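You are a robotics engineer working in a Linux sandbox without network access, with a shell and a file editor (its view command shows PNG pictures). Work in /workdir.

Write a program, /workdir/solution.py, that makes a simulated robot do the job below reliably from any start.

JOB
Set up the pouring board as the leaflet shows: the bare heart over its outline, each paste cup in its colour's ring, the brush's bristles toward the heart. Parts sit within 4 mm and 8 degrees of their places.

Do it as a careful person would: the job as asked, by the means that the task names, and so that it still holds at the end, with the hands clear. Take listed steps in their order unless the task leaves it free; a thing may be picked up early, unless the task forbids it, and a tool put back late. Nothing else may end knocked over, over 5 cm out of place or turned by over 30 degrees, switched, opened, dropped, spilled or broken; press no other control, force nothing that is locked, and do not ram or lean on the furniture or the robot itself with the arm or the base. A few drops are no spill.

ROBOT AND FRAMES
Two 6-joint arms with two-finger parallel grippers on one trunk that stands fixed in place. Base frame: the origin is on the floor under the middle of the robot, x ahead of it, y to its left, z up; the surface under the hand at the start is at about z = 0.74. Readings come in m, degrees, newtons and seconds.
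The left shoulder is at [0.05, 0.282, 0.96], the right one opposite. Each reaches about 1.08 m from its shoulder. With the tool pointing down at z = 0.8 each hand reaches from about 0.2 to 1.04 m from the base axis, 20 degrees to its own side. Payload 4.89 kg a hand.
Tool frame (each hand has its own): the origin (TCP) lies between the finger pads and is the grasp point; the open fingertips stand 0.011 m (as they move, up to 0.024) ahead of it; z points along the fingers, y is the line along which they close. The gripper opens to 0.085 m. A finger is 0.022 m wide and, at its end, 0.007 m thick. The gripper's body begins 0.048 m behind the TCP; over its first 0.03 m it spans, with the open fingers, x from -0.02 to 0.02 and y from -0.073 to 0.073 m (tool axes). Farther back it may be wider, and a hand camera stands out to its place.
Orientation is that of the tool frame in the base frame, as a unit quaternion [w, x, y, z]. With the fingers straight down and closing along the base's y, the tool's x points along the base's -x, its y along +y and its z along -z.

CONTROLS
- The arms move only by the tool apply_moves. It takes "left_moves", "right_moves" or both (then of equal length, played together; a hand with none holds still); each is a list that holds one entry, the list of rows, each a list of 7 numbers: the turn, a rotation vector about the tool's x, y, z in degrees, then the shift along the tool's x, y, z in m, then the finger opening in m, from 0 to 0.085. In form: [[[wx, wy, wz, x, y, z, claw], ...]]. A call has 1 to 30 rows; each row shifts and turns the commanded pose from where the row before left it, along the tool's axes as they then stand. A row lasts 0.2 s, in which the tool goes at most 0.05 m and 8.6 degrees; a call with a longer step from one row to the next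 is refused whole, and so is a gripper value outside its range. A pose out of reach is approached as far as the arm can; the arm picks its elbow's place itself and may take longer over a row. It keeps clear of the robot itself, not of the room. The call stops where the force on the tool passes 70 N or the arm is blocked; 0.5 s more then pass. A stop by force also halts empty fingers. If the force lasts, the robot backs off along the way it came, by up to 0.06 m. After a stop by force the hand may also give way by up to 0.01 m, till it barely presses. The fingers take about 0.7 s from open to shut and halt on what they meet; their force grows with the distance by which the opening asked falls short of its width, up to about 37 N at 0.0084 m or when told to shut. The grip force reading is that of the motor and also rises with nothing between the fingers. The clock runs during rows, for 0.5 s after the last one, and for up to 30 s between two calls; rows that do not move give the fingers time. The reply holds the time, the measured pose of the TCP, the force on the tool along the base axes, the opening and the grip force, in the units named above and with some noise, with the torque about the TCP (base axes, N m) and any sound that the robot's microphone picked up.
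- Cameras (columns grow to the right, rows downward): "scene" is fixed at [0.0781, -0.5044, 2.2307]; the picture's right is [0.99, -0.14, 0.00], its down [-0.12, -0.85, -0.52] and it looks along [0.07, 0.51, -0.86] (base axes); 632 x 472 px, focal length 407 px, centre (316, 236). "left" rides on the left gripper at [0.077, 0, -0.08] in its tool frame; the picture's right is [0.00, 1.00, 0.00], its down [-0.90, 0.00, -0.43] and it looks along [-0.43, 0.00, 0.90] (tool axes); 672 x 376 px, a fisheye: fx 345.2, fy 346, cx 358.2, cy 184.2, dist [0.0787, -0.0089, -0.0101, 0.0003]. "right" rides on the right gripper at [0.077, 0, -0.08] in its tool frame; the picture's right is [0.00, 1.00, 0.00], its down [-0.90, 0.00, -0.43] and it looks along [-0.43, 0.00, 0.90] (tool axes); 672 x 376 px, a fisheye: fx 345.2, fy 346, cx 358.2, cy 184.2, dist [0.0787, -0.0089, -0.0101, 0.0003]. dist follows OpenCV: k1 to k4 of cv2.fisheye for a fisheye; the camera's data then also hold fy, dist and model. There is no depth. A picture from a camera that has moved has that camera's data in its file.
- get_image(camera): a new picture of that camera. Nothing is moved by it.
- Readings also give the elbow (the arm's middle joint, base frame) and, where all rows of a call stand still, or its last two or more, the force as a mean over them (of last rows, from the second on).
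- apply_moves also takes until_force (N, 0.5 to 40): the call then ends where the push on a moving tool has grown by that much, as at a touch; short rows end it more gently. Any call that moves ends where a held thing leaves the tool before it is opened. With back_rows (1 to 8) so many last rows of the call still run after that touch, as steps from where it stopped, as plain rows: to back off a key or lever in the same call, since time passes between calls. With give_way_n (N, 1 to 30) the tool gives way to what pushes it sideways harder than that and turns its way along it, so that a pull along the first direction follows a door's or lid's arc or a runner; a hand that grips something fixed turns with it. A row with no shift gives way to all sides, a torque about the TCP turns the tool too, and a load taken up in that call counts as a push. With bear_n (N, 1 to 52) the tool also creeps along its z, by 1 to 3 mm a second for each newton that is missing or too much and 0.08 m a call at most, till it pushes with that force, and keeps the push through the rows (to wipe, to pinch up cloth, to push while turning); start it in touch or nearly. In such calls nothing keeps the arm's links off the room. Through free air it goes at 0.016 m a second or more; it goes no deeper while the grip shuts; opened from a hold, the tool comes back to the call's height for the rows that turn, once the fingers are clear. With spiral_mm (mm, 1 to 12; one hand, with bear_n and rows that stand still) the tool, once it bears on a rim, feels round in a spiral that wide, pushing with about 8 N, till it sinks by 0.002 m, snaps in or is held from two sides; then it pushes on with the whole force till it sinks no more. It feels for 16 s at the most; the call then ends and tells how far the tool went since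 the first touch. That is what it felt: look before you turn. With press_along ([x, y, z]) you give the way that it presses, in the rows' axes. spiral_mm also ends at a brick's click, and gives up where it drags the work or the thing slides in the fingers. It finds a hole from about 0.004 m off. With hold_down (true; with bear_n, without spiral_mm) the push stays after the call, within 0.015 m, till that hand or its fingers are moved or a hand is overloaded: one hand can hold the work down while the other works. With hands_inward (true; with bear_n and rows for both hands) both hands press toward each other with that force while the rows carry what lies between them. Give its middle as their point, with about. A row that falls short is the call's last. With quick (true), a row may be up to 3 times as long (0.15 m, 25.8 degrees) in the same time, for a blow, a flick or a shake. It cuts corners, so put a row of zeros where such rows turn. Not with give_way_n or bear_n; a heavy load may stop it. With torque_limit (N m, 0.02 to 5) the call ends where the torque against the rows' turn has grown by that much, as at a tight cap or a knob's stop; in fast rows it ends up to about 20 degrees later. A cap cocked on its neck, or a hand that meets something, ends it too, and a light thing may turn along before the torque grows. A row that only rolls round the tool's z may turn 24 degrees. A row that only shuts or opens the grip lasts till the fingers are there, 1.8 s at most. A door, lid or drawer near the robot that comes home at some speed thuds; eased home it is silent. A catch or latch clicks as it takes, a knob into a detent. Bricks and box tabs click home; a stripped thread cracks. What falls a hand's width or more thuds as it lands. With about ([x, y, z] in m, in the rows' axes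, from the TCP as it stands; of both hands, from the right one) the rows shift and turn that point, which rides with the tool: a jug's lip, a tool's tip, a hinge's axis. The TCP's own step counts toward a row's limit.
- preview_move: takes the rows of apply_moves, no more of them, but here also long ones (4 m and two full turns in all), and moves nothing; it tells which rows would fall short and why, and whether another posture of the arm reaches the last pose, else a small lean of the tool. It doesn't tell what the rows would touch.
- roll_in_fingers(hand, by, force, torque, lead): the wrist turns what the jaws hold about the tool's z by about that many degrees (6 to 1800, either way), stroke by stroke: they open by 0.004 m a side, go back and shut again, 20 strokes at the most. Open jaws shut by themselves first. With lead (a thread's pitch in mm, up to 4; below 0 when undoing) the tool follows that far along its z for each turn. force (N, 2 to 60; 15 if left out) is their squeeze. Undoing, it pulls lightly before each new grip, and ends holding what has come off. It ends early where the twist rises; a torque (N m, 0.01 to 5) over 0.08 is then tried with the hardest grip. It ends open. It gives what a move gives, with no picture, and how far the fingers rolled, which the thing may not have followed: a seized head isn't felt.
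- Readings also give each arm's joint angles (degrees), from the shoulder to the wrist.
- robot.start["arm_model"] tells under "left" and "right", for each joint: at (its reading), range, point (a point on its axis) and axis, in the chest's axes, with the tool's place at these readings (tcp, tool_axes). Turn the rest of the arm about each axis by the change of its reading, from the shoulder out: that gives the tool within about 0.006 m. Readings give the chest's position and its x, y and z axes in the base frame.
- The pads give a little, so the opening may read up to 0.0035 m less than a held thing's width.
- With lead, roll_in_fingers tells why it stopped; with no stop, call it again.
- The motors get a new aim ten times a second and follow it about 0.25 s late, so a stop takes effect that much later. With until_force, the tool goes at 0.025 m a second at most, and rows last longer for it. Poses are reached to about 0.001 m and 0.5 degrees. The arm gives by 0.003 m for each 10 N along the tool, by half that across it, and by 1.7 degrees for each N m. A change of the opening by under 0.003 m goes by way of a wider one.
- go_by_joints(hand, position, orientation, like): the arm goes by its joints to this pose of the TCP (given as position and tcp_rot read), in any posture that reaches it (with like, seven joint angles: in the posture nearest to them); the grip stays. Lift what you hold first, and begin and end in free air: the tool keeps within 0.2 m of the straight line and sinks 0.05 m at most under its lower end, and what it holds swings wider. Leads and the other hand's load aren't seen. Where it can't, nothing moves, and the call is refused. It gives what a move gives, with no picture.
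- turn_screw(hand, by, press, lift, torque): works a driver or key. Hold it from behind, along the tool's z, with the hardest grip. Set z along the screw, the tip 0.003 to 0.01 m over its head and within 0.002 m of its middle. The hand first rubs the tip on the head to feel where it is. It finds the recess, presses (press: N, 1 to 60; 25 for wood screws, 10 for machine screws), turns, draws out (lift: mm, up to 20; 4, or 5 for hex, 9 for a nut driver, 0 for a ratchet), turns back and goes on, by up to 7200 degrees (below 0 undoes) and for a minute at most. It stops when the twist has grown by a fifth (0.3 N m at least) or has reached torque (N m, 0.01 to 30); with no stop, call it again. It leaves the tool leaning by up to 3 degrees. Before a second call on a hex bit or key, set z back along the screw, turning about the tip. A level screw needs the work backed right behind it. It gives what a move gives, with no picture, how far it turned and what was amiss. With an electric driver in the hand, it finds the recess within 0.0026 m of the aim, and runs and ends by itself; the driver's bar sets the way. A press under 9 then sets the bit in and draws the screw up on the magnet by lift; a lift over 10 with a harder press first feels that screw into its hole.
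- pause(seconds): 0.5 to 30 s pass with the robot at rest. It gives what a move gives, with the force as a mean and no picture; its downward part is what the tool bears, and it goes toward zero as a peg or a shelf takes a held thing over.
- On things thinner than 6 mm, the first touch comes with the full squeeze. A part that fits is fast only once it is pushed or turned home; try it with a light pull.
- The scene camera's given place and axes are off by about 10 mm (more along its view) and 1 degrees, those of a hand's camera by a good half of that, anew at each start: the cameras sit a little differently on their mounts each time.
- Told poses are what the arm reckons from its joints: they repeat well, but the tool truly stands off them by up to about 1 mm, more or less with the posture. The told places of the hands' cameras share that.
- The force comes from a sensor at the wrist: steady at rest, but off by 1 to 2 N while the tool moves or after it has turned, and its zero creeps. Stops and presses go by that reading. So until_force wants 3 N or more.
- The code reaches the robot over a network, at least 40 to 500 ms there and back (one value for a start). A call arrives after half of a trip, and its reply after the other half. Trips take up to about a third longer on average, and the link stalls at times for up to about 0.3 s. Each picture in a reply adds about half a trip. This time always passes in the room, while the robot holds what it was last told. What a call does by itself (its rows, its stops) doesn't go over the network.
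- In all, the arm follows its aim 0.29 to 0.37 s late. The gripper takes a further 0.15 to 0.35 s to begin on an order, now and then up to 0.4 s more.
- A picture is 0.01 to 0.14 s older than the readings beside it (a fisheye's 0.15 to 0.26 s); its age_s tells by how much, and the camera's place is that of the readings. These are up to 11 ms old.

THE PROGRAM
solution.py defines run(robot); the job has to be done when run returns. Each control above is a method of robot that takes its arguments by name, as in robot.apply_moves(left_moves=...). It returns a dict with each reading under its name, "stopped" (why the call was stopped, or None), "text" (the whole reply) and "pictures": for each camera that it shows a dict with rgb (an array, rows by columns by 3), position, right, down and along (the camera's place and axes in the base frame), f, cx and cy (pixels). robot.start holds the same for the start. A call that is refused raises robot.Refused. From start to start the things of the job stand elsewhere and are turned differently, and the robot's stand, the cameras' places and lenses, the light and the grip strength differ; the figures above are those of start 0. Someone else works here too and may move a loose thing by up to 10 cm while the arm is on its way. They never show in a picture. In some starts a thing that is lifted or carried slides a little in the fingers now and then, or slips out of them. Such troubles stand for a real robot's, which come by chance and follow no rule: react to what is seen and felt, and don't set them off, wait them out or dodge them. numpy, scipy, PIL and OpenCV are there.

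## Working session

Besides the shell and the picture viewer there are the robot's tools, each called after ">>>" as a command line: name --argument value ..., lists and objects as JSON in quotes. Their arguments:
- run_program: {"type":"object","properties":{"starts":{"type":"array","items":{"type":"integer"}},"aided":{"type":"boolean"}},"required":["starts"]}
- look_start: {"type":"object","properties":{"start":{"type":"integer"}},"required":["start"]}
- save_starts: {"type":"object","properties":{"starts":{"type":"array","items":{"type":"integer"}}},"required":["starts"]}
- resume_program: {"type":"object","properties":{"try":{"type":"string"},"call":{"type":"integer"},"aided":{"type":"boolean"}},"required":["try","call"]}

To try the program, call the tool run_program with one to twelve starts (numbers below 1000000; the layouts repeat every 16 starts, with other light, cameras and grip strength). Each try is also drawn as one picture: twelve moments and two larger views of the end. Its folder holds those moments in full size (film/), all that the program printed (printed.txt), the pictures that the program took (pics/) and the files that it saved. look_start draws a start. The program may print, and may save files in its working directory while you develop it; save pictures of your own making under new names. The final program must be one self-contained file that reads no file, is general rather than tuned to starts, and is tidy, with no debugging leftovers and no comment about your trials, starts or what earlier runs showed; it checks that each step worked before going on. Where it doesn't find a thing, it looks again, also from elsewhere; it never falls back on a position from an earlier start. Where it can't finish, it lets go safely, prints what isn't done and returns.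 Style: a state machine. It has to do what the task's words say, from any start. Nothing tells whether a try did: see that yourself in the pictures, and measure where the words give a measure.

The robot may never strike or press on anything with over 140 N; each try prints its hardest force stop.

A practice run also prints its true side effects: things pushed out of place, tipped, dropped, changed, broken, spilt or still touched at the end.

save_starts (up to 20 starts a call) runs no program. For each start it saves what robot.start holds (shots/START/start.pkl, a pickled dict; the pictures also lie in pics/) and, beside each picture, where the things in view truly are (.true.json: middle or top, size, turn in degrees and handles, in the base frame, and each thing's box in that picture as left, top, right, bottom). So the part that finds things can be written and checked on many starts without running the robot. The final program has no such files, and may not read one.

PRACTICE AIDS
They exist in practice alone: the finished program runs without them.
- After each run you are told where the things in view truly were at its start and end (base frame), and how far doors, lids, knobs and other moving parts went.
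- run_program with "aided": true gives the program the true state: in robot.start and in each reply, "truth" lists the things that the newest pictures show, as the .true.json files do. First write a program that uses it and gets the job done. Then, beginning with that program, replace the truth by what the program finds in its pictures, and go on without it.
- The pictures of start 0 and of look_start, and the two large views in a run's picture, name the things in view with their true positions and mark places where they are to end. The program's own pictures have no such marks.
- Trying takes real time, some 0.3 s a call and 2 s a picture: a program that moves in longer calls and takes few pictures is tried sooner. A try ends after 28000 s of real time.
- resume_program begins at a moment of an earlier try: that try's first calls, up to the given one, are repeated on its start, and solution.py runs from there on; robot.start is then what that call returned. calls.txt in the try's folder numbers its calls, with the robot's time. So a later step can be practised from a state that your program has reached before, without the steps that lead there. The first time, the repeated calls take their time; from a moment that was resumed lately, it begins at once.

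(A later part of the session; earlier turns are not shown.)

```bash
cd /workdir && wc -l src/*.py && cat src/00_head.py src/10_geometry.py src/20_arm.py src/30_view.py
```

```text
   29 src/00_head.py
   83 src/10_geometry.py
  151 src/20_arm.py
   84 src/30_view.py
  272 src/35_edges.py
  422 src/40_things.py
  153 src/45_scene.py
   73 src/55_hand.py
  131 src/60_plan.py
  332 src/70_job.py
 1730 total
"""Set up the pouring board in the leaflet's order.

Four riser cups go over the discs, the heart onto the risers, the paste cups and the dropper into
their rings, the brush onto its rests and the stir stick into its slot.

Things are found in the hand cameras by their shapes and colours.  Each grasp and each path is
checked against the arm's reach and against what was seen on the table.  Lengths are in metres and
angles in radians unless a name says otherwise; a pose is a 4 x 4 matrix in the base frame.
"""
from collections import Counter
from dataclasses import dataclass, field
from enum import Enum, auto
from itertools import product

import cv2
import numpy as np
from scipy.spatial.distance import cdist
from scipy.spatial.transform import Rotation

DEG = np.pi / 180
UP = np.array([0.0, 0.0, 1.0])
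TABLE_Z = 0.74
OPEN = 0.085


class Trouble(Exception):
    """A step did not go as meant; the state machine decides how to go on."""


# ---------------------------------------------------------------------------------------------
# Poses
# ---------------------------------------------------------------------------------------------

def shift(x=0.0, y=0.0, z=0.0):
    pose = np.eye(4)
    pose[:3, 3] = x, y, z
    return pose


def turn(x=0.0, y=0.0, z=0.0):
    """The pose of a rotation vector."""
    pose = np.eye(4)
    pose[:3, :3] = Rotation.from_rotvec([x, y, z]).as_matrix()
    return pose


def level(x, y, z, yaw=0.0):
    return shift(x, y, z) @ turn(z=yaw)


def pointing(point, heading=0.0, lean=0.0):
    """A tool pose with the fingers down, swung forward by lean; heading 0 has the camera behind."""
    return level(*point, heading) @ turn(y=-lean) @ np.diag([-1.0, 1.0, -1.0, 1.0])


def raised(pose, height):
    return shift(z=height) @ pose


def inverse(pose):
    return np.linalg.inv(pose)


def transform(pose, points):
    return np.asarray(points) @ pose[:3, :3].T + pose[:3, 3]


def unit(vectors):
    return vectors / (np.linalg.norm(vectors, axis=-1, keepdims=True) + 1e-12)


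def wrap(angle):
    return (angle + np.pi) % (2 * np.pi) - np.pi


def yaw_of(pose):
    return np.arctan2(pose[1, 0], pose[0, 0])


def apart(a, b):
    """The level distance between two poses."""
    return float(np.linalg.norm(a[:2, 3] - b[:2, 3]))


def rotvec(matrix):
    return Rotation.from_matrix(matrix[..., :3, :3]).as_rotvec()


def close(a, b, distance, angle):
    change = inverse(a) @ b
    return np.linalg.norm(change[:3, 3]) < distance and np.linalg.norm(rotvec(change)) < angle


def between(start, end, step=0.04, swing=7 * DEG, long_way=False, eased=False):
    """Poses on the straight line from start to end; the turn about the vertical is kept apart."""
    _, _, twist, scalar = Rotation.from_matrix(end[:3, :3] @ start[:3, :3].T).as_quat()
    yaw = wrap(2 * np.arctan2(twist, scalar))
    if long_way:
        yaw -= np.copysign(2 * np.pi, yaw)
    tilt = rotvec(start[:3, :3].T @ turn(z=-yaw)[:3, :3] @ end[:3, :3])
    travel = end[:3, 3] - start[:3, 3]
    count = int(max(np.linalg.norm(travel) / step, (abs(yaw) + np.linalg.norm(tilt)) / swing)) + 1
    part = np.arange(1, count + 1)[:, None] / count
    if eased:
        part = (1 - np.cos(np.pi * part)) / 2
    poses = np.tile(np.eye(4), (count, 1, 1))
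    poses[:, :3, :3] = (Rotation.from_rotvec(part * yaw * UP).as_matrix() @ start[:3, :3]
                        @ Rotation.from_rotvec(part * tilt).as_matrix())
    poses[:, :3, 3] = start[:3, 3] + part * travel
    return poses


# ---------------------------------------------------------------------------------------------
# The arm's reach and bulk
# ---------------------------------------------------------------------------------------------

SHOULDER = np.array([0.06, 0.42, 0.96])
UPPER_ARM, FOREARM, WRIST_ASIDE, WRIST_LINK, HAND_LENGTH = 0.425, 0.392, 0.134, 0.1, 0.242
JOINT_RANGE = np.array([[-165, 165], [-90, 108], [12, 150], [-61, 268], [9, 165], [-170, 170]]) * DEG


def solve_arm(side, poses):
    """Joint angles for tool poses, whether each is within reach, and balls that cover the links.

    The right arm is the mirror image of the left one.
    """
    mirror = np.array([1.0, 1.0 if side == "left" else -1.0, 1.0])
    tool_x, tool_z, tcp = (poses[:, :3, k] * mirror for k in (0, 2, 3))
    centre = tcp - HAND_LENGTH * tool_z
    offset = centre - SHOULDER
    radius = np.maximum(np.hypot(offset[:, 0], offset[:, 1]), 1.5 * WRIST_ASIDE)
    q1 = -np.arctan2(offset[:, 1], offset[:, 0]) - np.arcsin(WRIST_ASIDE / radius)
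    ahead = np.stack([np.cos(q1), -np.sin(q1), 0 * q1], 1)
    aside = np.cross(UP, ahead)
    q5 = np.arccos(np.clip(-(tool_z * aside).sum(1), -1, 1))
    pitch = np.arctan2((tool_z * ahead).sum(1), -tool_z[:, 2])
    link = np.cos(pitch)[:, None] * ahead + np.sin(pitch)[:, None] * UP
    forearm_end = centre - WRIST_LINK * link + WRIST_ASIDE * aside
    out, up = ((forearm_end - SHOULDER) * ahead).sum(1), forearm_end[:, 2] - SHOULDER[2]
    bend = (out ** 2 + up ** 2 - UPPER_ARM ** 2 - FOREARM ** 2) / (2 * UPPER_ARM * FOREARM)
    q3 = np.arccos(np.clip(bend, -1, 1))
    q2 = np.arctan2(out, up) - np.arctan2(FOREARM * np.sin(q3), UPPER_ARM + FOREARM * np.cos(q3))
    q4 = wrap(pitch + q2 + q3 - 100 * DEG) + 100 * DEG
    q6 = np.arctan2((tool_x * np.cross(tool_z, link)).sum(1), -(tool_x * link).sum(1))
    joints = np.stack([q1, q2, q3, q4, q5, q6], 1)
    reached = ((joints > JOINT_RANGE[:, 0]) & (joints < JOINT_RANGE[:, 1])).all(1)
    reached &= radius > 0.25

    elbow = SHOULDER + UPPER_ARM * (np.sin(q2)[:, None] * ahead + np.cos(q2)[:, None] * UP)
    centres = [forearm_end + part * (elbow - forearm_end) for part in (0, 0.12, 0.25, 0.4, 0.6)]
    centres += [forearm_end + across * aside for across in (0.025, -0.045, -0.09)]
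    centres += [centre - back * link for back in (0.125, 0.09, 0.045, 0)] + [centre - 0.025 * tool_z]
    balls = np.concatenate([np.stack(centres, 1) * mirror,
                            np.full((len(poses), len(centres), 1), 0.047)], 2)
    return joints, reached, balls


def fingertip(gap):
    """How far the fingertips stand ahead of the TCP at this opening."""
    return float(np.interp(gap, [0, 0.02, 0.04, 0.06, 0.075, 0.085],
                           [0.0245, 0.0242, 0.0226, 0.0192, 0.0148, 0.011]))


def gripper_balls(gap):
    """Balls (x, y, z, radius) in the tool frame that cover the gripper and its camera."""
    half, tip = gap / 2, fingertip(gap)
    joint = np.array([half + 0.025, tip - 0.048])
    knuckle = np.array([0.0555 + 0.1 * gap, -0.061 - 0.28 * gap])
    finger = [(x, half + 0.004, tip - 0.0035, 0.004) for x in (-0.008, 0, 0.008)]
    for x in (-1, 1):
        finger += [(x * 0.0055, half + 0.0065, tip - back, 0.0068) for back in (0.012, 0.022, 0.032)]
        finger += [(x * 0.009, half + 0.01, tip - 0.043, 0.008)]
        finger += [(x * 0.007, *(joint + part * (knuckle - joint)), 0.008)
                   for part in (0, 0.33, 0.67, 1)]
    finger += [(0, 0.017, -0.064, 0.017), (0, 0.024, -0.085, 0.021)]
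    body = [(0, 0, -back, 0.041) for back in (0.125, 0.15, 0.175, 0.2)]
    body += [(0.083, 0, -0.098, 0.022), (0.052, 0, -0.112, 0.012), (-0.04, 0, -0.1, 0.027)]
    return np.vstack([finger, np.array(finger) * [1, -1, 1, 1], body])


# ---------------------------------------------------------------------------------------------
# Solids to keep clear of
# ---------------------------------------------------------------------------------------------

class Convex:
    """The space behind some planes, each given by a point and its outward normal."""

    def __init__(self, pose, planes, centre=(0, 0, 0), extent=np.inf):
        points, normals = (np.array(column, float) for column in zip(*planes))
        self.normals = unit(normals) @ pose[:3, :3].T
        self.offsets = (transform(pose, points) * self.normals).sum(1)
        self.centre, self.extent = transform(pose, centre), extent

    def distance(self, points):
        return (points @ self.normals.T - self.offsets).max(-1)


class Cone:
    """An upright cut cone between two heights of a pose."""

    def __init__(self, pose, x, y, heights, radii):
        self.centre = transform(pose, (x, y, np.mean(heights)))
        self.half = (heights[1] - heights[0]) / 2
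        self.radii = radii
        self.extent = np.hypot(self.half, max(radii))

    def distance(self, points):
        offset = points - self.centre
        radius = np.interp(offset[..., 2], (-self.half, self.half), self.radii)
        beside = np.hypot(offset[..., 0], offset[..., 1]) - radius
        beyond = abs(offset[..., 2]) - self.half
        return (np.hypot(np.maximum(beside, 0), np.maximum(beyond, 0))
                + np.minimum(np.maximum(beside, beyond), 0))


class Balls:
    """The space that some balls fill."""

    def __init__(self, balls):
        self.balls, self.centre = balls, balls[:, :3].mean(0)
        self.extent = (np.linalg.norm(balls[:, :3] - self.centre, axis=1) + balls[:, 3]).max()

    def distance(self, points):
        return (cdist(points, self.balls[:, :3]) - self.balls[:, 3]).min(1)


def slab(height):
    return Convex(np.eye(4), [((0, 0, height), UP)])


def box(pose, low, high):
    planes = [(high, axis) for axis in np.eye(3)] + [(low, -axis) for axis in np.eye(3)]
    return Convex(pose, planes, np.add(low, high) / 2, np.linalg.norm(np.subtract(high, low)) / 2)


def clearance(balls, solids, limit=0.04):
    """For each set of balls (sets x balls x 4) the least gap to the solids, up to a limit."""
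    points, radii = balls[..., :3].reshape(-1, 3), balls[..., 3].ravel()
    gaps = np.full(len(points), limit)
    for solid in solids:
        reach = solid.extent + radii + limit
        near = np.flatnonzero(((points - solid.centre) ** 2).sum(1) < reach ** 2)
        gaps[near] = np.minimum(gaps[near], solid.distance(points[near]) - radii[near])
    return gaps.reshape(balls.shape[:2]).min(1)


def point_balls(points):
    """Points, or sets of points, as sets of balls without size."""
    return np.pad(points.reshape(len(points), -1, 3), ((0, 0), (0, 0), (0, 1)))


def in_sight(eye, points, solids):
    """Which points have none of the solids between them and the eye."""
    parts = 1 - np.geomspace(0.02, 0.9, 40)
    return clearance(point_balls(eye + parts[None, :, None] * (points - eye)[:, None]), solids, 0.001) > 0


def placed_balls(poses, balls):
    """Balls given in a frame, at each pose of that frame."""
    centres = balls[:, :3] @ poses[:, :3, :3].transpose(0, 2, 1) + poses[:, None, :3, 3]
    return np.concatenate([centres, np.broadcast_to(balls[:, 3:], (len(poses), len(balls), 1))], 2)




# ---------------------------------------------------------------------------------------------
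# Pictures
# ---------------------------------------------------------------------------------------------

def nudge(values):
    """The pose of a shift followed by a rotation vector."""
    return shift(*values[:3]) @ turn(*values[3:])


def colour_channels(rgb):
    """Lightness, red less blue and red less green, balanced so that the table is (1, 0, 0)."""
    image = cv2.GaussianBlur(rgb.astype(np.float32), (0, 0), 0.7)
    pixels = image[::4, ::4].reshape(-1, 3)
    high, low = pixels.max(1), pixels.min(1)
    plain = pixels[(low > 0.66 * high) & (low > np.percentile(low, 40))]
    image /= np.median(plain, axis=0) if len(plain) > 100 else np.percentile(high, 70)
    light = image.mean(2)
    around = cv2.GaussianBlur(light, (0, 0), 4) + 0.15
    tints = [cv2.GaussianBlur(image[..., 0] - image[..., k], (0, 0), 0.6) / around for k in (2, 1)]
    return np.dstack([light, *tints])


class View:
    """A picture of a hand's fisheye camera, with the hand as it stood."""

    def __init__(self, picture, hand):
        self.mount = hand.mount
        self.told = shift(*picture["position"])
        axes = np.array([picture["right"], picture["down"], picture["along"]]).T
        self.told[:3, :3] = Rotation.from_matrix(axes).as_matrix()
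        self.focal = np.array([picture["f"], picture["fy"]])
        self.centre = np.array([picture["cx"], picture["cy"]])
        self.lens = np.append(picture["dist"][::-1], 1.0)
        self.channels = colour_channels(picture["rgb"])
        self.lowest = picture["rgb"].min(2)
        self.free = self.beside_balls(placed_balls(hand.pose[None], gripper_balls(hand.gap))[0])

    @property
    def pose(self):
        return self.told @ nudge(self.mount)

    @property
    def eye(self):
        return self.pose[:3, 3]

    def project(self, points):
        pose = self.pose
        local = (points - pose[:3, 3]) @ pose[:3, :3]
        radius = np.hypot(local[..., 0], local[..., 1]) + 1e-12
        angle = np.minimum(np.arctan2(radius, local[..., 2]), 1.2)
        scale = angle * np.polyval(self.lens, angle ** 2) / radius
        return local[..., :2] * scale[..., None] * self.focal + self.centre

    def beside_balls(self, balls):
        """Ones where the picture is not covered by the balls."""
        free = np.ones(self.channels.shape[:2], np.float32)
        ranges = np.linalg.norm(balls[:, :3] - self.eye, axis=1)
        ahead = (balls[:, :3] - self.eye) @ self.pose[:3, 2] > np.maximum(balls[:, 3], 0.3 * ranges)
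        for ball, distance in zip(balls[ahead], ranges[ahead]):
            radius = 1.1 * self.focal[0] * np.arcsin(ball[3] / distance) + 3
            cv2.circle(free, self.project(ball[:3]).round().astype(int).tolist(), int(radius), 0, -1)
        return free

    @staticmethod
    def sample(image, pixels):
        """The image at an array of pixels with two leading axes; zero outside."""
        return cv2.remap(image, pixels.astype(np.float32), None, cv2.INTER_LINEAR)

    def shows(self, pixels):
        return self.sample(self.free, pixels) > 0.99

    def burnt_out(self, lines):
        """Which lines of pixels are plain white from end to end."""
        return (self.sample(self.lowest, lines) > 246).mean(1) > 0.9

    def sees(self, point, solids=()):
        return bool(self.shows(self.project(point[None, None])).all() and in_sight(self.eye, point[None], solids).all())

    def slant(self, point):
        """How poor a look the camera has at a point: far off, off its axis or from low down."""
        ray = point - self.eye
        return np.linalg.norm(ray) * (3 - unit(ray) @ self.pose[:3, 2] + unit(ray)[2])
```

```bash
cd /workdir && cat src/35_edges.py
```

```text
# ---------------------------------------------------------------------------------------------
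# Edges: a thing is found where the edges that it should show are in the picture
#
# An edge point is a row of place (3), outward direction (3) and contrast (5).  A contrast weighs
# the step in the three colour channels from outside to inside, or else a step of any kind, so that a
# clear edge gives about 1; its last number is the point's weight.
# ---------------------------------------------------------------------------------------------

DARK = (-4.0, 0, 0, 0, 1)
SILVER = (-4.0, -2.0, -1.5, 0, 1)
RED = (0, -1.5, 4.0, 0, 1)
GOLD = (0, 4.0, -4.0, 0, 1)
WOOD = (0, 7.0, 0, 0, 1)
BLUE = (0, -3.0, 0, 0, 1)
BROWN = (-2.0, 2.0, 2.0, 0, 1)
TAN = (0, 8.0, 0, 3.0, 1)
PALE_BLUE = (0, -10.0, -7.0, 2.5, 1)
PLAIN = (0, 0, 0, 6.0, 1)
CLEAR = (0, 0, 0, 8.0, 0.6)
FAINT = (0, 0, 0, 10.0, 0.3)


def circle(x, y, radius, count=36):
    """An outline: points in the plane z = 0, in order, and their outward normals."""
    angles = np.arange(count) * 2 * np.pi / count
    normals = np.c_[np.cos(angles), np.sin(angles), np.zeros(count)]
    return (x, y, 0) + radius * normals, normals


def rectangle(low, high, step=0.005):
    corners = np.array([(*low, 0), (high[0], low[1], 0), (*high, 0), (low[0], high[1], 0)], float)
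    sides = [np.linspace(a, b, int(np.linalg.norm(b - a) / step) + 3)
             for a, b in zip(corners, np.roll(corners, -1, 0))]
    normals = [np.tile(np.cross(unit(side[-1] - side[0]), UP), (len(side), 1)) for side in sides]
    return np.vstack(sides), np.vstack(normals)


def edge_points(points, tangents, outward, eye, contrast):
    across = unit(np.cross(tangents, points - eye))
    across *= np.where((across * outward).sum(1, keepdims=True) < 0, -1, 1)
    return np.hstack([points, across, np.tile(contrast, (len(points), 1))])


def silhouette(outline, heights, eye, contrast, flare=0.0, band=False):
    """The edges of an outline drawn upward, wider by flare on top; a band has no end faces."""
    foot, normals = outline[0] + heights[0] * UP, outline[1]
    rise = heights[1] - heights[0]
    top = foot + flare * normals + rise * UP
    facing = ((eye - foot) * (normals - flare / max(rise, 1e-6) * UP)).sum(1)
    front, tangents = facing > 0, np.cross(UP, normals)
    edges = []
    for points, sign in ((foot, -1), (top, 1)):
        shown = front != (not band and sign * (eye[2] - points[0, 2]) > 0)
        edges.append(edge_points(points, tangents, (not band) * normals + sign * UP, eye, contrast)[shown])
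    count = int(rise / 0.006)
    for k in np.flatnonzero(front != np.roll(front, 1)) if count else ():
        outward = normals[k] + normals[k - 1]
        k = k if abs(facing[k]) < abs(facing[k - 1]) else k - 1
        points = foot[k] + (np.arange(count)[:, None] + 0.5) / count * (top[k] - foot[k])
        edges.append(edge_points(points, top[k] - foot[k], outward, eye, contrast))
    return np.vstack(edges)


def moved_edges(pose, edges):
    return np.hstack([transform(pose, edges[:, :3]), edges[:, 3:6] @ pose[:3, :3].T, edges[:, 6:]])


def edges_in(view, thing, pose):
    return moved_edges(pose, thing.edges(transform(inverse(pose), view.eye)))


def response(steps, edges):
    """How well colour steps (edge x any x channel) match the edges' contrasts."""
    coloured = (steps * edges[:, None, 6:9]).sum(-1)
    plain = edges[:, None, 9] * np.linalg.norm(steps * (1, 0.7, 0.7), axis=-1)
    return np.where(plain > 0, np.maximum(coloured, plain), coloured)


def sweep(views, thing, guess, frame, spans, grain=3.5):
    """The (score, pose) that matches best on a grid of shifts and turns in the frame's axes."""
    step = grain * max(np.linalg.norm(guess[:3, 3] - view.eye) / view.focal[0] for view in views)
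    steps = [step] * 3 + [min(step / thing.size, 12 * DEG)] * 3
    axes = [np.arange(-int(span / size), int(span / size) + 1) * size for span, size in zip(spans, steps)]
    shifts = np.array(list(product(*axes[:3]))) @ frame[:3, :3].T

    def matches(view, pose):
        edges = edges_in(view, thing, pose)
        edges = edges[::1 + len(edges) // 130]
        inside, outside = (view.project((edges[:, :3] + side * edges[:, 3:6])[:, None] + shifts)
                           for side in (-0.8 * step, 0.8 * step))
        match = response(view.sample(view.channels, inside) - view.sample(view.channels, outside), edges)
        match = np.where(view.shows(inside) & view.shows(outside), np.tanh(match), 0.15)
        return edges[:, 10] @ match / edges[:, 10].sum()

    best = (-np.inf, guess)
    for angles in product(*axes[3:]):
        pose = frame @ turn(*angles) @ inverse(frame) @ guess
        scores = np.mean([matches(view, pose) for view in views], axis=0)
        scores -= 0.02 * (np.linalg.norm(shifts, axis=1) / max(*spans[:3], step)
                          + np.linalg.norm(angles) / max(*spans[3:], DEG))
        k = scores.argmax()
        if scores[k] > best[0]:
            best = (scores[k], shift(*shifts[k]) @ pose)
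    return best


@dataclass
class Marks:
    """Edge points of a thing, in its frame, and where a view shows them."""
    view: View
    points: np.ndarray
    pixels: np.ndarray
    normals: np.ndarray
    weights: np.ndarray
    expected: float
    whole: float

    def errors(self, pose):
        return ((self.view.project(transform(pose, self.points)) - self.pixels) * self.normals).sum(1)


def measure(view, thing, pose, window, solids=()):
    """Look across each edge of the thing for its step in colour, up to window pixels away.

    From close by, several pixels count as one, as no thing is true to its shape that finely.
    """
    edges = edges_in(view, thing, pose)
    pixels = view.project(edges[:, :3])
    zoom = np.maximum(1, thing.near / np.linalg.norm(edges[:, :3] - view.eye, axis=1, keepdims=True))
    normals = zoom * unit(view.project(edges[:, :3] + 1e-4 * edges[:, 3:6]) - pixels)
    offsets = np.arange(-window - 2, window + 2.1, 0.5)
    line = pixels[:, None] + offsets[:, None] * normals[:, None]
    visible = view.shows(line).all(1) & ~view.burnt_out(line) & in_sight(view.eye, edges[:, :3], solids)
    along = normals[:, None, ::-1] * (1, -1)
    profile = sum(view.sample(view.channels, line + k * along) for k in (-1, 0, 1)) / 3
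    match = response((profile[:, :-6] + profile[:, 1:-5] - profile[:, 5:-1] - profile[:, 6:]) / 2, edges)
    offsets = offsets[3:-3]
    peaks = (match[:, 1:-1] >= match[:, :-2]) & (match[:, 1:-1] > match[:, 2:])
    worth = np.tanh(match[:, 1:-1] / 1.5) * (1 - 0.4 * (offsets[1:-1] / window) ** 2) * peaks
    rows, best = np.arange(len(edges)), worth.argmax(1) + 1
    before, peak, after = (match[rows, best + k] for k in (-1, 0, 1))
    offset = offsets[best] + 0.25 * (after - before) / np.maximum(2 * peak - before - after, 1e-6)
    found = visible & peaks[rows, best - 1] & (peak > 0.25)
    return Marks(view, transform(inverse(pose), edges[found, :3]), (pixels + offset[:, None] * normals)[found],
                 (normals / zoom ** 2)[found], (edges[:, 10] * np.minimum(peak / 0.6, 1))[found],
                 edges[visible, 10].sum(), edges[:, 10].sum())


def adjust(errors, weights, spreads, softness, values):
    """Change the values, held near zero by their spreads, till most pixel errors vanish."""
    spreads, free = np.asarray(spreads, float), np.flatnonzero(spreads)
    for _ in range(5):
        now = errors(values)
        slopes = np.array([errors(values + 1e-5 * (np.arange(len(values)) == k)) - now for k in free]) / 1e-5
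        pull = slopes * weights / (1 + (now / softness) ** 2)
        hold = spreads[free] ** -2.0
        values[free] -= np.linalg.solve(pull @ slopes.T + np.diag(hold), pull @ now + hold * values[free])


@dataclass
class Sight:
    """A fitted pose, the share of the visible edges that agree, and the share that is visible."""
    pose: np.ndarray
    support: float
    seen: float

    @property
    def sure(self):
        return self.support > 0.55 and self.seen > 0.3


def fit(views, thing, guess, frame, spreads, solids=()):
    """Move the thing from the guess, along and about the frame's axes, till its edges match."""
    def placed(values):
        return frame @ nudge(values) @ inverse(frame) @ guess

    def errors(values):
        return np.concatenate([mark.errors(placed(values)) for mark in marks])

    change = np.zeros(6)
    for window in (5, 3):
        marks = [measure(view, thing, placed(change), window, solids) for view in views]
        weights = np.concatenate([mark.weights for mark in marks])
        adjust(errors, weights, spreads, window / 3, change)
    expected = sum(mark.expected for mark in marks)
    return Sight(placed(change), weights @ np.exp(-(errors(change) / 1.8) ** 4) / max(expected, 1e-6),
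                 expected / sum(mark.whole for mark in marks))


def track(views, thing, guess, reach=0.012, swing=6 * DEG, solids=()):
    """Find a thing that rests on its support near the guess."""
    spans, spreads = thing.slack(guess, reach, swing)
    pose = sweep(views, thing, guess, shift(*guess[:3, 3]), spans)[1]
    return fit(views, thing, pose, shift(*pose[:3, 3]), spreads, solids)


def track_held(views, part, guess, tool, solids):
    """Find a part between the fingers, which shade it; it may have slid down along their pads."""
    across = tool[:3, 1]
    ahead = unit(np.cross(across, UP))
    pads = shift(*tool[:3, 3])
    pads[:3, :3] = np.c_[ahead, across, np.cross(ahead, across)]
    spans, spreads = part.play
    shade = [*solids, box(tool, (-0.013, -0.006, -0.02), (0.013, 0.006, 0.03))]
    return fit(views, part, sweep(views, part, guess, pads, spans)[1], pads, spreads, shade)


def spots(views, contrast, height, radius):
    """The places at a height where the views together most show a spot of that contrast and radius."""
    step = min(radius / 3, 0.008)
    xs, ys = np.arange(0.15, 1.3, step), np.arange(-0.7, 0.8, step)
    places = np.stack(np.broadcast_arrays(xs[:, None], ys, height), -1)
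    total, shown = np.zeros((2, *places.shape[:2]), np.float32)
    for view in views:
        pixels = view.project(places)
        weight = view.shows(pixels) * np.clip(2 - np.linalg.norm(places - view.eye, axis=-1) / 0.35, 0, 1)
        total += weight * np.clip(view.sample(view.channels, pixels) @ contrast[:3] - contrast[0], -1, 2)
        shown += weight
    image, shown = total / (shown + 0.05), np.minimum(shown, 1)
    inner, outer = (cv2.GaussianBlur(image * shown, (0, 0), sigma) / (cv2.GaussianBlur(shown, (0, 0), sigma) + 0.02)
                    for sigma in (0.6 * radius / step, 1.3 * radius / step))
    strength = (inner - outer) * shown
    peaks = (strength >= cv2.dilate(strength, np.ones((5, 5)))) & (strength > 0.05)
    return places[peaks][np.argsort(-strength[peaks])]


def discover(views, thing, resting, solids=()):
    """Sights of a thing anywhere on the table; resting is its pose but for place and heading."""
    point, radius, contrast, count = thing.mark
    point = transform(resting, point)
    places = spots(views, contrast, point[2], radius)
    if len(places):
        places = places[clearance(point_balls(places), solids) > 0.008]
    for place in places[:count]:
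        clear = [view for view in views if view.sees(place, solids)]
        for view in sorted(clear, key=lambda view: view.slant(place))[:3]:
            spans = (0.55 * radius, 0.55 * radius, 0, 0, 0, thing.turns(resting))
            score, pose = sweep([view], thing, shift(*place - point) @ resting, shift(*place), spans, thing.grain)
            if score > 0.25 and (sight := track([view], thing, pose, 0.006, 4 * DEG, solids)).sure:
                yield sight
                break


def calibrate(views, board, mounts):
    """Fit the board's pose and the cameras' mounts together; return how well the views then agree."""
    start = board.pose

    def afloat(view):
        """The board as one view has it, free of the table."""
        pose = sweep([view], board, board.pose, board.pose, (0.025, 0.025, 0.015, 0, 0, 4 * DEG))[1]
        return fit([view], board, pose, pose, (0.01, 0.01, 0.01, 0.03, 0.03, 0.1))

    def errors(values):
        board.pose = start @ level(values[0], values[1], 0, values[2])
        for mount, value in zip(mounts, values[3:].reshape(-1, 6)):
            mount[:] = value
        return np.concatenate([mark.errors(board.pose) for mark in marks])

    spreads = [0.02, 0.02, 0.1] + ([0.005] * 3 + [0.01] * 3) * len(mounts)
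    change = np.concatenate([np.zeros(3), *mounts])
    sights = [afloat(view) for view in views]
    poses = [sight.pose if sight.support > 0.4 else None for sight in sights]
    for window, softness in ((3, 15), (6, 3), (3, 1), (2, 0.7)):
        marks = [measure(view, board, pose, window) for view, pose in zip(views, poses) if pose is not None]
        if not marks:
            return 0.0
        adjust(errors, np.concatenate([mark.weights for mark in marks]), spreads, softness, change)
        agreeing = abs(errors(change)) < 2
        poses = [board.pose] * len(views)
    return np.concatenate([mark.weights for mark in marks]) @ agreeing / sum(mark.expected for mark in marks)
```

```bash
cd /workdir && cat src/40_things.py
```

```text
# ---------------------------------------------------------------------------------------------
# The things of the job
# ---------------------------------------------------------------------------------------------

BOARD_Z = 0.754
DISCS = [(-0.106, -0.030), (-0.044, -0.030), (-0.119, 0.037), (-0.031, 0.037)]
RINGS = {"silver": (0.062, 0.003), "gold": (0.132, 0.075), "red": (0.062, 0.075), "blue": (0.132, 0.003)}
COLOURS = {"silver": SILVER, "gold": GOLD, "red": RED, "blue": BLUE}
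HEART_PLACE, BRUSH_PLACE, STICK_PLACE = (-0.075, -0.013), (0.070, -0.098), (0.132, -0.055)
LEANS = np.array([0, 15, -15, 30, -30, 42, -42, 54, -54]) * DEG


class Thing:
    """Something of known shape; its pose is None while it is not known.

    mark is a spot to look for first: its place, radius and contrast, and how many such to try.
    size is about its half length, grain the pixel step of a first search, near the distance under
    which a camera sees more than its shape is true to, and resting its pose but for place and heading.
    """
    grain, near = 3.5, 0.2
    resting = shift(z=TABLE_Z)

    def __init__(self, name):
        self.name, self.pose = name, None

    def turns(self, pose):
        """How far it may be turned about the vertical, either way, before it looks the same."""
        return np.pi

    def slack(self, pose, reach=0.0, swing=0.0):
        """The spans of a search and the spreads of a fit for the thing on its support."""
        turns = self.turns(pose)
        return (reach, reach, 0, 0, 0, min(swing, turns)), (0.01, 0.01, 0, 0, 0, min(0.1, turns))

    def restings(self, on_board):
        """The poses, but for place and heading, in which it may have come to rest on table or board."""
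        return [] if on_board else [self.resting]

    def has_room(self, pose, solids):
        return True

    def outline(self):
        """Some points on it, to aim a camera at."""
        points = self.edges(np.array([0.3, 0, 1]))[:, :3]
        return transform(self.pose, points[::1 + len(points) // 24])


def heart_outline(count=120):
    """Points on the heart's edge and their outward normals; the tip points along -y."""
    side, tip = 0.105, np.array([0, -0.082])
    along = (np.arange(count // 5) + 0.5) / (count // 5)
    arc = -np.pi / 4 + np.pi * (np.arange(3 * count // 10) + 0.5) / (3 * count // 10)
    normals = np.vstack([np.tile(unit(np.array([1.0, -1.0])), (len(along), 1)),
                         np.c_[np.cos(arc), np.sin(arc)]])
    points = np.vstack([tip + side * along[:, None] * unit(np.ones(2)),
                        tip + side * np.array([0.5, 1.5]) / np.sqrt(2) + side / 2 * normals[len(along):]])
    return tuple(np.pad(np.vstack([half, half[::-1] * [-1, 1]]), ((0, 0), (0, 1)))
                 for half in (points, normals))


class Board(Thing):
    """The frame lies in the middle of the top face."""
    size, grain = 0.17, 6
    resting = shift(z=BOARD_Z)
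    mark = ((*DISCS[3], 0.003), 0.021, DARK, 14)

    def edges(self, eye):
        line, normals = heart_outline(100)
        line, tangents = line + (*HEART_PLACE, 0), np.cross(UP, normals)
        edges = [edge_points(line + 0.0012 * outward, tangents, outward, eye, (*DARK[:4], 0.5))[k::2]
                 for k, outward in enumerate((normals, -normals))]
        edges += [silhouette(circle(x, y, 0.0203, 20), (0, 0.0035), eye, DARK, -0.0003) for x, y in DISCS]
        edges += [silhouette(circle(*RINGS[colour], 0.0214 if colour == "blue" else 0.0275, 28), (0, 0.012),
                             eye, contrast) for colour, contrast in COLOURS.items()]
        block = rectangle(np.subtract(STICK_PLACE, (0.0127, 0.0098)), np.add(STICK_PLACE, (0.0127, 0.0098)))
        return np.vstack([*edges, silhouette(block, (0, 0.028), eye, DARK)])

    def carries(self, pose):
        return self.pose is not None and (abs(inverse(self.pose) @ pose)[:2, 3] < (0.17, 0.115)).all()

    def solids(self):
        x, y = STICK_PLACE
        solids = [box(self.pose, (-0.17, -0.115, -0.014), (0.17, 0.115, 0)),
                  box(self.pose, (x - 0.013, y - 0.01, 0), (x + 0.013, y + 0.01, 0.028))]
        solids += [box(self.pose, (x - 0.004, -0.109, 0), (x + 0.004, -0.087, 0.02)) for x in (0.03, 0.11)]
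        solids += [Cone(self.pose, *RINGS[colour], (0, 0.012), [0.022 if colour == "blue" else 0.028] * 2)
                   for colour in RINGS]
        return solids


class Holder(Thing):
    """The stand on which brush and stick come; the frame lies on the table."""
    size, grain = 0.08, 4
    mark = ((0.06, 0.001, 0.012), 0.026, BROWN, 14)

    def edges(self, eye):
        base = silhouette(rectangle((-0.08, -0.032), (0.08, 0.004)), (0, 0.012), eye, BROWN)
        wing = silhouette(rectangle((0.044, 0.004), (0.08, 0.032)), (0, 0.012), eye, BROWN)
        return np.vstack([base[(base[:, 0] < 0.044) | (base[:, 1] < 0)], wing[wing[:, 1] > 0.005]])

    def solids(self):
        return [box(self.pose, (-0.08, -0.032, 0), (0.08, 0.004, 0.012)),
                box(self.pose, (0.044, 0.004, 0), (0.08, 0.032, 0.012)),
                box(self.pose, (0.049, 0.009, 0), (0.075, 0.029, 0.04)),
                *(box(self.pose, (x - 0.004, -0.024, 0), (x + 0.004, -0.002, 0.032)) for x in (-0.06, 0.02))]


class Rest(Thing):
    """The block on which the heart comes; the frame lies on the table."""
    UNDER_HEART = level(0, 0.005, -0.0355, -8 * DEG)

    def solids(self):
        return [box(self.pose, (-0.045, -0.04, 0), (0.045, 0.04, 0.032))]

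    def top(self):
        return transform(self.pose, list(product((-0.045, 0.045), (-0.04, 0.04), [0.032])))


class Leaflet(Thing):
    """The frame lies in the middle of the foot line, with y toward the wall."""
    FACE = turn(x=60 * DEG)
    size = 0.12
    resting = level(0, 0, TABLE_Z, -np.pi / 2)
    mark = (transform(FACE, (0.112, 0.05, 0)), 0.022, WOOD, 12)

    def turns(self, pose):
        return 25 * DEG

    def edges(self, eye):
        line, normals = heart_outline(30)
        printed = [((0.3 * line + (0.112, 0.047, 0), normals), WOOD),
                   (rectangle((0.083, 0.015), (0.186, 0.085), 0.015), (*DARK[:4], 0.5)),
                   (circle(0.153, 0.073, 0.0088, 10), RED), (circle(0.174, 0.073, 0.0088, 10), GOLD),
                   (circle(0.025, 0.08, 0.008, 10), RED), (circle(0.046, 0.076, 0.0075, 10), GOLD)]
        eye = transform(inverse(self.FACE), eye)
        return moved_edges(self.FACE, np.vstack([edge_points(line, np.cross(UP, normals), normals, eye, contrast)
                                                 for (line, normals), contrast in printed]))

    def solids(self):
        """The leaflet itself, its neighbour to the left and the wall behind them."""
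        face, ahead = self.FACE[:3, 2], np.array([1, 0, 0])
        return [Convex(self.pose, [((0, -0.002, 0), face), (0.215 * ahead, ahead), (-0.215 * ahead, -ahead),
                                   ((0, 0, 0.27), UP)]),
                Convex(self.pose, [((0, -0.03, 0), face), (-0.42 * ahead, ahead), ((0, 0, 0.3), UP)]),
                Convex(self.pose, [((0, 0.2, 0), (0, -1, 0))])]


# ---------------------------------------------------------------------------------------------
# The parts to be moved
# ---------------------------------------------------------------------------------------------

@dataclass
class Grip:
    """The tool's pose in a part's frame, the part's width there and how awkward that hold is."""
    pose: np.ndarray
    width: float
    cost: float = 0.0


@dataclass
class Stance:
    """How the tool takes a part where it rests, as (pose, opening) steps; backward, how it leaves it."""
    approach: list
    tilting: list = field(default_factory=list)
    cost: float = 0.0
    joints: np.ndarray = None

    @property
    def hover(self):
        return self.approach[0][0]

    @property
    def grasp(self):
        return (self.approach + self.tilting)[-1][0]


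class Part(Thing):
    """A thing to be moved.

    seats are its places in the board's frame, and seat is the one it has been seen to sit in.
    socket is how deep it sinks into its seat, spiral how widely the seat is felt for, hover how far
    back the tool begins its approach, margins how much wider than the part the fingers are to take
    and to leave it, and play the spans of a search and the spreads of a fit for it in the fingers.
    A flat part shows the hand that holds it only its edge, so it is looked at from elsewhere.
    """
    spins = (0.0,)
    seat, lift, hover, spiral, flat = None, 0.03, 0.075, 0.004, False
    play = (0, 0.002, 0.02, 0, 0, 0), (0, 0.001, 0.01, 0, 0, 0)

    def has_room(self, pose, solids):
        return clearance(placed_balls(pose[None], self.balls()), solids)[0] > -0.007

    def stances(self, pose, grip, taking):
        """The ways to hold the part by this grip where it rests at pose."""
        opening = grip.width + self.margins[not taking]
        grasps = [pose @ turn(z=spin) @ grip.pose for spin in self.spins]
        return [Stance([(grasp @ shift(z=-back), opening) for back in (self.hover, 0.03, 0)]) for grasp in grasps]

    def stays(self, sight, pose):
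        """Whether a sight, if only a weak one, bears out that the part is at pose."""
        leeway = (0.01, 8 * DEG) if sight.sure else (0.004, 5 * DEG)
        return sight.support > 0.42 and sight.seen > 0.15 and close(sight.pose, pose, *leeway)

    def face(self):
        """The direction from which it is seen best, if there is one."""
        return None

    def restings(self, on_board):
        return [raised(self.resting, on_board * (BOARD_Z - TABLE_Z))]

    def sits(self, pose, goal):
        """Whether the part at pose is well within the leeway of its place."""
        return apart(pose, goal) < 0.0028 and abs(wrap(yaw_of(pose) - yaw_of(goal))) < 4 * DEG


class Round(Part):
    """An upright turned shape of (height, radius) points; the frame lies in its foot."""
    spins = np.arange(0, 360, 15) * DEG
    size, grain = 0.03, 2.5

    def turns(self, pose):
        return 0 if pose[2, 2] > 0.7 else np.pi

    def sits(self, pose, goal):
        return apart(pose, goal) < 0.003 and abs(pose[2, 3] - goal[2, 3]) < 0.003

    def solids(self):
        return [Cone(self.pose, 0, 0, (low[0], high[0]), (low[1], high[1]))
                for low, high in zip(self.profile, self.profile[1:])]

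    def balls(self):
        heights, radii = np.array(self.profile).T
        return np.array([(r * np.cos(a), r * np.sin(a), z, 0.006)
                         for z in np.linspace(0.004, heights[-1] - 0.004, 5)
                         for r in [np.interp(z, heights, radii) - 0.005] for a in np.arange(8) * np.pi / 4])

    def grips(self):
        return [Grip(pointing((0, 0, self.grip_height), 0, lean), self.width, abs(lean) * (1.0 if lean > 0 else 1.1))
                for lean in LEANS]


class Riser(Round):
    profile = [(0, 0.026), (0.04, 0.0195)]
    seats, socket = [shift(*disc) for disc in DISCS], 0.004
    grip_height, width, margins = 0.038, 0.046, (0.029, 0.016)
    mark = ((0, 0, 0.04), 0.0195, PALE_BLUE, 16)

    def edges(self, eye):
        return np.vstack([silhouette(circle(0, 0, 0.0193), (0.0395, 0.04), eye, PALE_BLUE),
                          silhouette(circle(0, 0, 0.0257), (0, 0.04), eye, CLEAR, -0.0065)])

    def top(self):
        return transform(self.pose, circle(0, 0, 0.0195)[0] + 0.04 * UP)


class PasteCup(Round):
    profile = [(0, 0.019), (0.057, 0.0275)]
    socket, near = 0.012, 0.3
    grip_height, width, margins = 0.052, 0.055, (0.025, 0.012)

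    def __init__(self, colour):
        super().__init__(f"{colour} paste cup")
        self.seats = [shift(*RINGS[colour])]
        self.mark = ((0, 0, 0.055), 0.026, COLOURS[colour], 8)

    def edges(self, eye):
        contrast = self.mark[2]
        wall = silhouette(circle(0, 0, 0.0188), (0, 0.054), eye, FAINT, 0.0075)
        radius, height = (0.0263, 0.0562) if contrast is SILVER else (0.0282, 0.0556)
        rim = silhouette(circle(0, 0, radius, 48), (height, 0.057), eye, contrast, band=eye[2] < 0.057)
        return np.vstack([wall[wall[:, 2] < 0.05], rim])


class Dropper(Round):
    profile = [(0, 0.0165), (0.055, 0.0165), (0.066, 0.0105), (0.078, 0.0105), (0.098, 0.003)]
    seats, socket, hover = [shift(*RINGS["blue"])], 0.012, 0.09
    grip_height, width, margins = 0.054, 0.033, (0.027, 0.012)
    mark = ((0, 0, 0.03), 0.016, BLUE, 8)

    def edges(self, eye):
        return np.vstack([silhouette(circle(0, 0, 0.0163, 48), (0.0146, 0.049), eye, BLUE, band=True),
                          silhouette(circle(0, 0, 0.0162, 16), (0, 0.055), eye, FAINT)])


class Brush(Part):
    """The frame lies in the middle, with the bristles toward -x."""
    PIECES = [((-0.075, -0.064), 0.0027, 0.0008, DARK), ((-0.035, -0.009), 0.0037, 0, DARK),
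              ((-0.009, 0.0785), 0.0042, -0.0014, PLAIN)]
    IN_HOLDER = shift(-0.02, -0.013, 0.028)
    seats, socket, margins = [shift(*BRUSH_PLACE, 0.016)], 0.008, (0.027, 0.016)
    play = (0, 0, 0, 0, 0, 0), (0, 0.001, 0.0002, 0, 0, 0)
    size, grain = 0.08, 2
    resting = shift(z=TABLE_Z + 0.004)
    mark = ((-0.022, 0, 0), 0.008, DARK, 20)

    def edges(self, eye):
        axis = turn(y=np.pi / 2)
        eye = transform(inverse(axis), eye)
        return moved_edges(axis, np.vstack([silhouette(circle(0, 0, radius, 12), span, eye, contrast, flare, True)
                                            for span, radius, flare, contrast in self.PIECES]))

    def solids(self):
        return [box(self.pose, (-0.08, -0.004, -0.004), (0.08, 0.004, 0.004))]

    def balls(self):
        return np.array([(x, 0, 0, 0.006) for x in np.linspace(-0.076, 0.076, 17)])

    def grips(self):
        return [Grip(pointing((0, 0, 0.0135 - 0.003 * abs(lean)), heading, lean), 0.008, abs(lean))
                for heading in (0, np.pi) for lean in LEANS[:7]]


class Stick(Part):
    """The frame lies in the lower end, with x across the flat side."""
    IN_HOLDER = shift(0.062, 0.019, 0.012)
    seats, socket, margins = [shift(*STICK_PLACE)], 0.028, (0.028, 0.018)
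    spins, lift, hover, spiral, flat = (0.0, np.pi), 0.038, 0.06, 0.002, True
    play = (0, 0, 0.03, 0, 8 * DEG, 0), (0.002, 0.002, 0.01, 0, 0.1, 0)
    size, grain = 0.114, 1.5
    mark = ((0, 0, 0.057), 0.008, WOOD, 20)

    def slack(self, pose, reach=0.0, swing=0.0):
        """Upright in a slot it can only lean."""
        if pose[2, 2] < 0.7:
            return super().slack(pose, reach, swing)
        return (0.002, 0.002, 0, 5 * DEG, 5 * DEG, 0), (0.001, 0.001, 0, 0.05, 0.05, 0)

    def sits(self, pose, goal):
        return apart(pose @ shift(z=0.057), goal) < 0.0032

    def face(self):
        return self.pose[:3, 1]

    def stances(self, pose, grip, taking):
        """In a slot it is taken as upright, which the shutting fingers make it."""
        if pose[2, 2] > 0.7:
            pose = level(*transform(pose, 0.014 * UP)[:2], pose[2, 3], yaw_of(pose))
        return super().stances(pose, grip, taking)

    def edges(self, eye):
        return silhouette(rectangle((-0.005, -0.001), (0.005, 0.001), 0.003), (0, 0.114), eye, TAN)

    def solids(self):
        return [box(self.pose, (-0.007, -0.003, 0), (0.007, 0.003, 0.114))]

    def balls(self):
        return np.array([(0, 0, z, 0.006) for z in np.linspace(0.005, 0.109, 12)])

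    def grips(self):
        return [Grip(pointing((0, 0, 0.1), 0, lean), 0.002, abs(lean)) for lean in LEANS[:7]]


class Heart(Part):
    """The frame lies in the middle, with the tip toward -y.

    It is too wide for the jaws, so it is pinched by an edge.  The gripper clears the table only with
    its fingers pitched down.  They jam on the edge at that pitch and, as they shut, tilt the heart
    about the far side of its support till it lies flat between them.
    """
    LOBE, RADIUS, HALF, BITE = np.array([0.0371, 0.0294, 0]), 0.0525, 0.0035, 0.028
    PITCHES = np.array([(16, 24), (16, 30), (22, 30), (22, 36), (28, 36), (22, 42), (28, 42)]) * DEG
    seats, socket, lift, flat = [shift(*HEART_PLACE, 0.0435)], 0.0, 0.025, True
    play = (0.015, 0, 0.015, 0, 10 * DEG, 0), (0.01, 0, 0.01, 0, 0.1, 0)
    size, grain = 0.085, 5
    resting = shift(z=TABLE_Z + 0.0355)
    mark = ((0, 0.008, 0), 0.06, WOOD, 5)

    def __init__(self, name, bearers):
        super().__init__(name)
        self.bearers = bearers

    def restings(self, on_board):
        return [shift(z=BOARD_Z + self.seats[0][2, 3]) if on_board else self.resting]

    def edges(self, eye):
        return silhouette(heart_outline(), (-self.HALF, self.HALF), eye, WOOD)

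    def solids(self):
        square = self.pose @ level(0, -0.082, 0, np.pi / 4)
        return [box(square, (0, 0, -self.HALF), (0.105, 0.105, self.HALF)),
                *(Cone(self.pose, side * self.LOBE[0], self.LOBE[1], (-self.HALF, self.HALF), [self.RADIUS] * 2)
                  for side in (-1, 1))]

    def balls(self):
        edge = heart_outline(40)[0]
        points = np.vstack([scale * edge[::skip] for scale, skip in ((0.96, 1), (0.7, 2), (0.4, 3))])
        return np.c_[points, np.full(len(points), 0.005)]

    def grips(self):
        spots = [(self.LOBE * [side, 1, 1] + self.RADIUS * np.array([np.cos(a), np.sin(a), 0]), a)
                 for side, angles in ((1, range(-45, 11, 11)), (-1, range(170, 226, 11)))
                 for a in np.array(angles) * DEG]
        spots += [((0.007 * np.cos(a), -0.071 + 0.007 * np.sin(a), 0), a) for a in np.arange(230, 311, 10) * DEG]
        return [Grip(pointing(spot, normal + np.pi, np.pi / 2) @ level(0, 0, self.BITE - fingertip(0.02), roll),
                     2 * self.HALF) for spot, normal in spots for roll in (np.pi / 2, -np.pi / 2)]

    def stances(self, pose, grip, taking):
        flat = pose @ grip.pose
        tip = level(*flat[:3, 3] + self.HALF * UP, np.arctan2(flat[1, 2], flat[0, 2])) @ shift(x=fingertip(0.02))
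        edge = transform(inverse(tip) @ pose, heart_outline(400)[0])
        bite = -edge[abs(edge[:, 1]) < 0.011, 0].min()
        tops = [thing.top() for thing in self.bearers if thing.pose is not None and apart(thing.pose, pose) < 0.1]
        if not tops:
            return []
        pivot = shift(transform(inverse(tip), np.vstack(tops))[:, 0].max(), 0, -2 * self.HALF)

        def jam(tilt, slant):
            """The tool with its upper fingertip on the tilted heart and its fingers slanted across the edge."""
            gap = bite * np.sin(slant) + 2 * self.HALF * np.cos(slant)
            fingers = pivot @ turn(y=tilt) @ inverse(pivot) @ turn(y=slant) @ shift(z=self.HALF - gap / 2)
            return tip @ fingers @ inverse(tip) @ flat, gap

        stances = []
        for tilt, pitch in self.PITCHES:
            tilting = [jam(part * tilt, (1 - part) * pitch) for part in np.linspace(0, 1, 7)]
            entry, opening = tilting[0][0], tilting[0][1] + 0.01
            outside = entry @ shift(z=-0.036)
            approach = [(raised(outside, 0.08), opening), (outside, opening), (entry, opening)]
            stances.append(Stance(approach, tilting, 2 * tilt + pitch))
        return stances
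```

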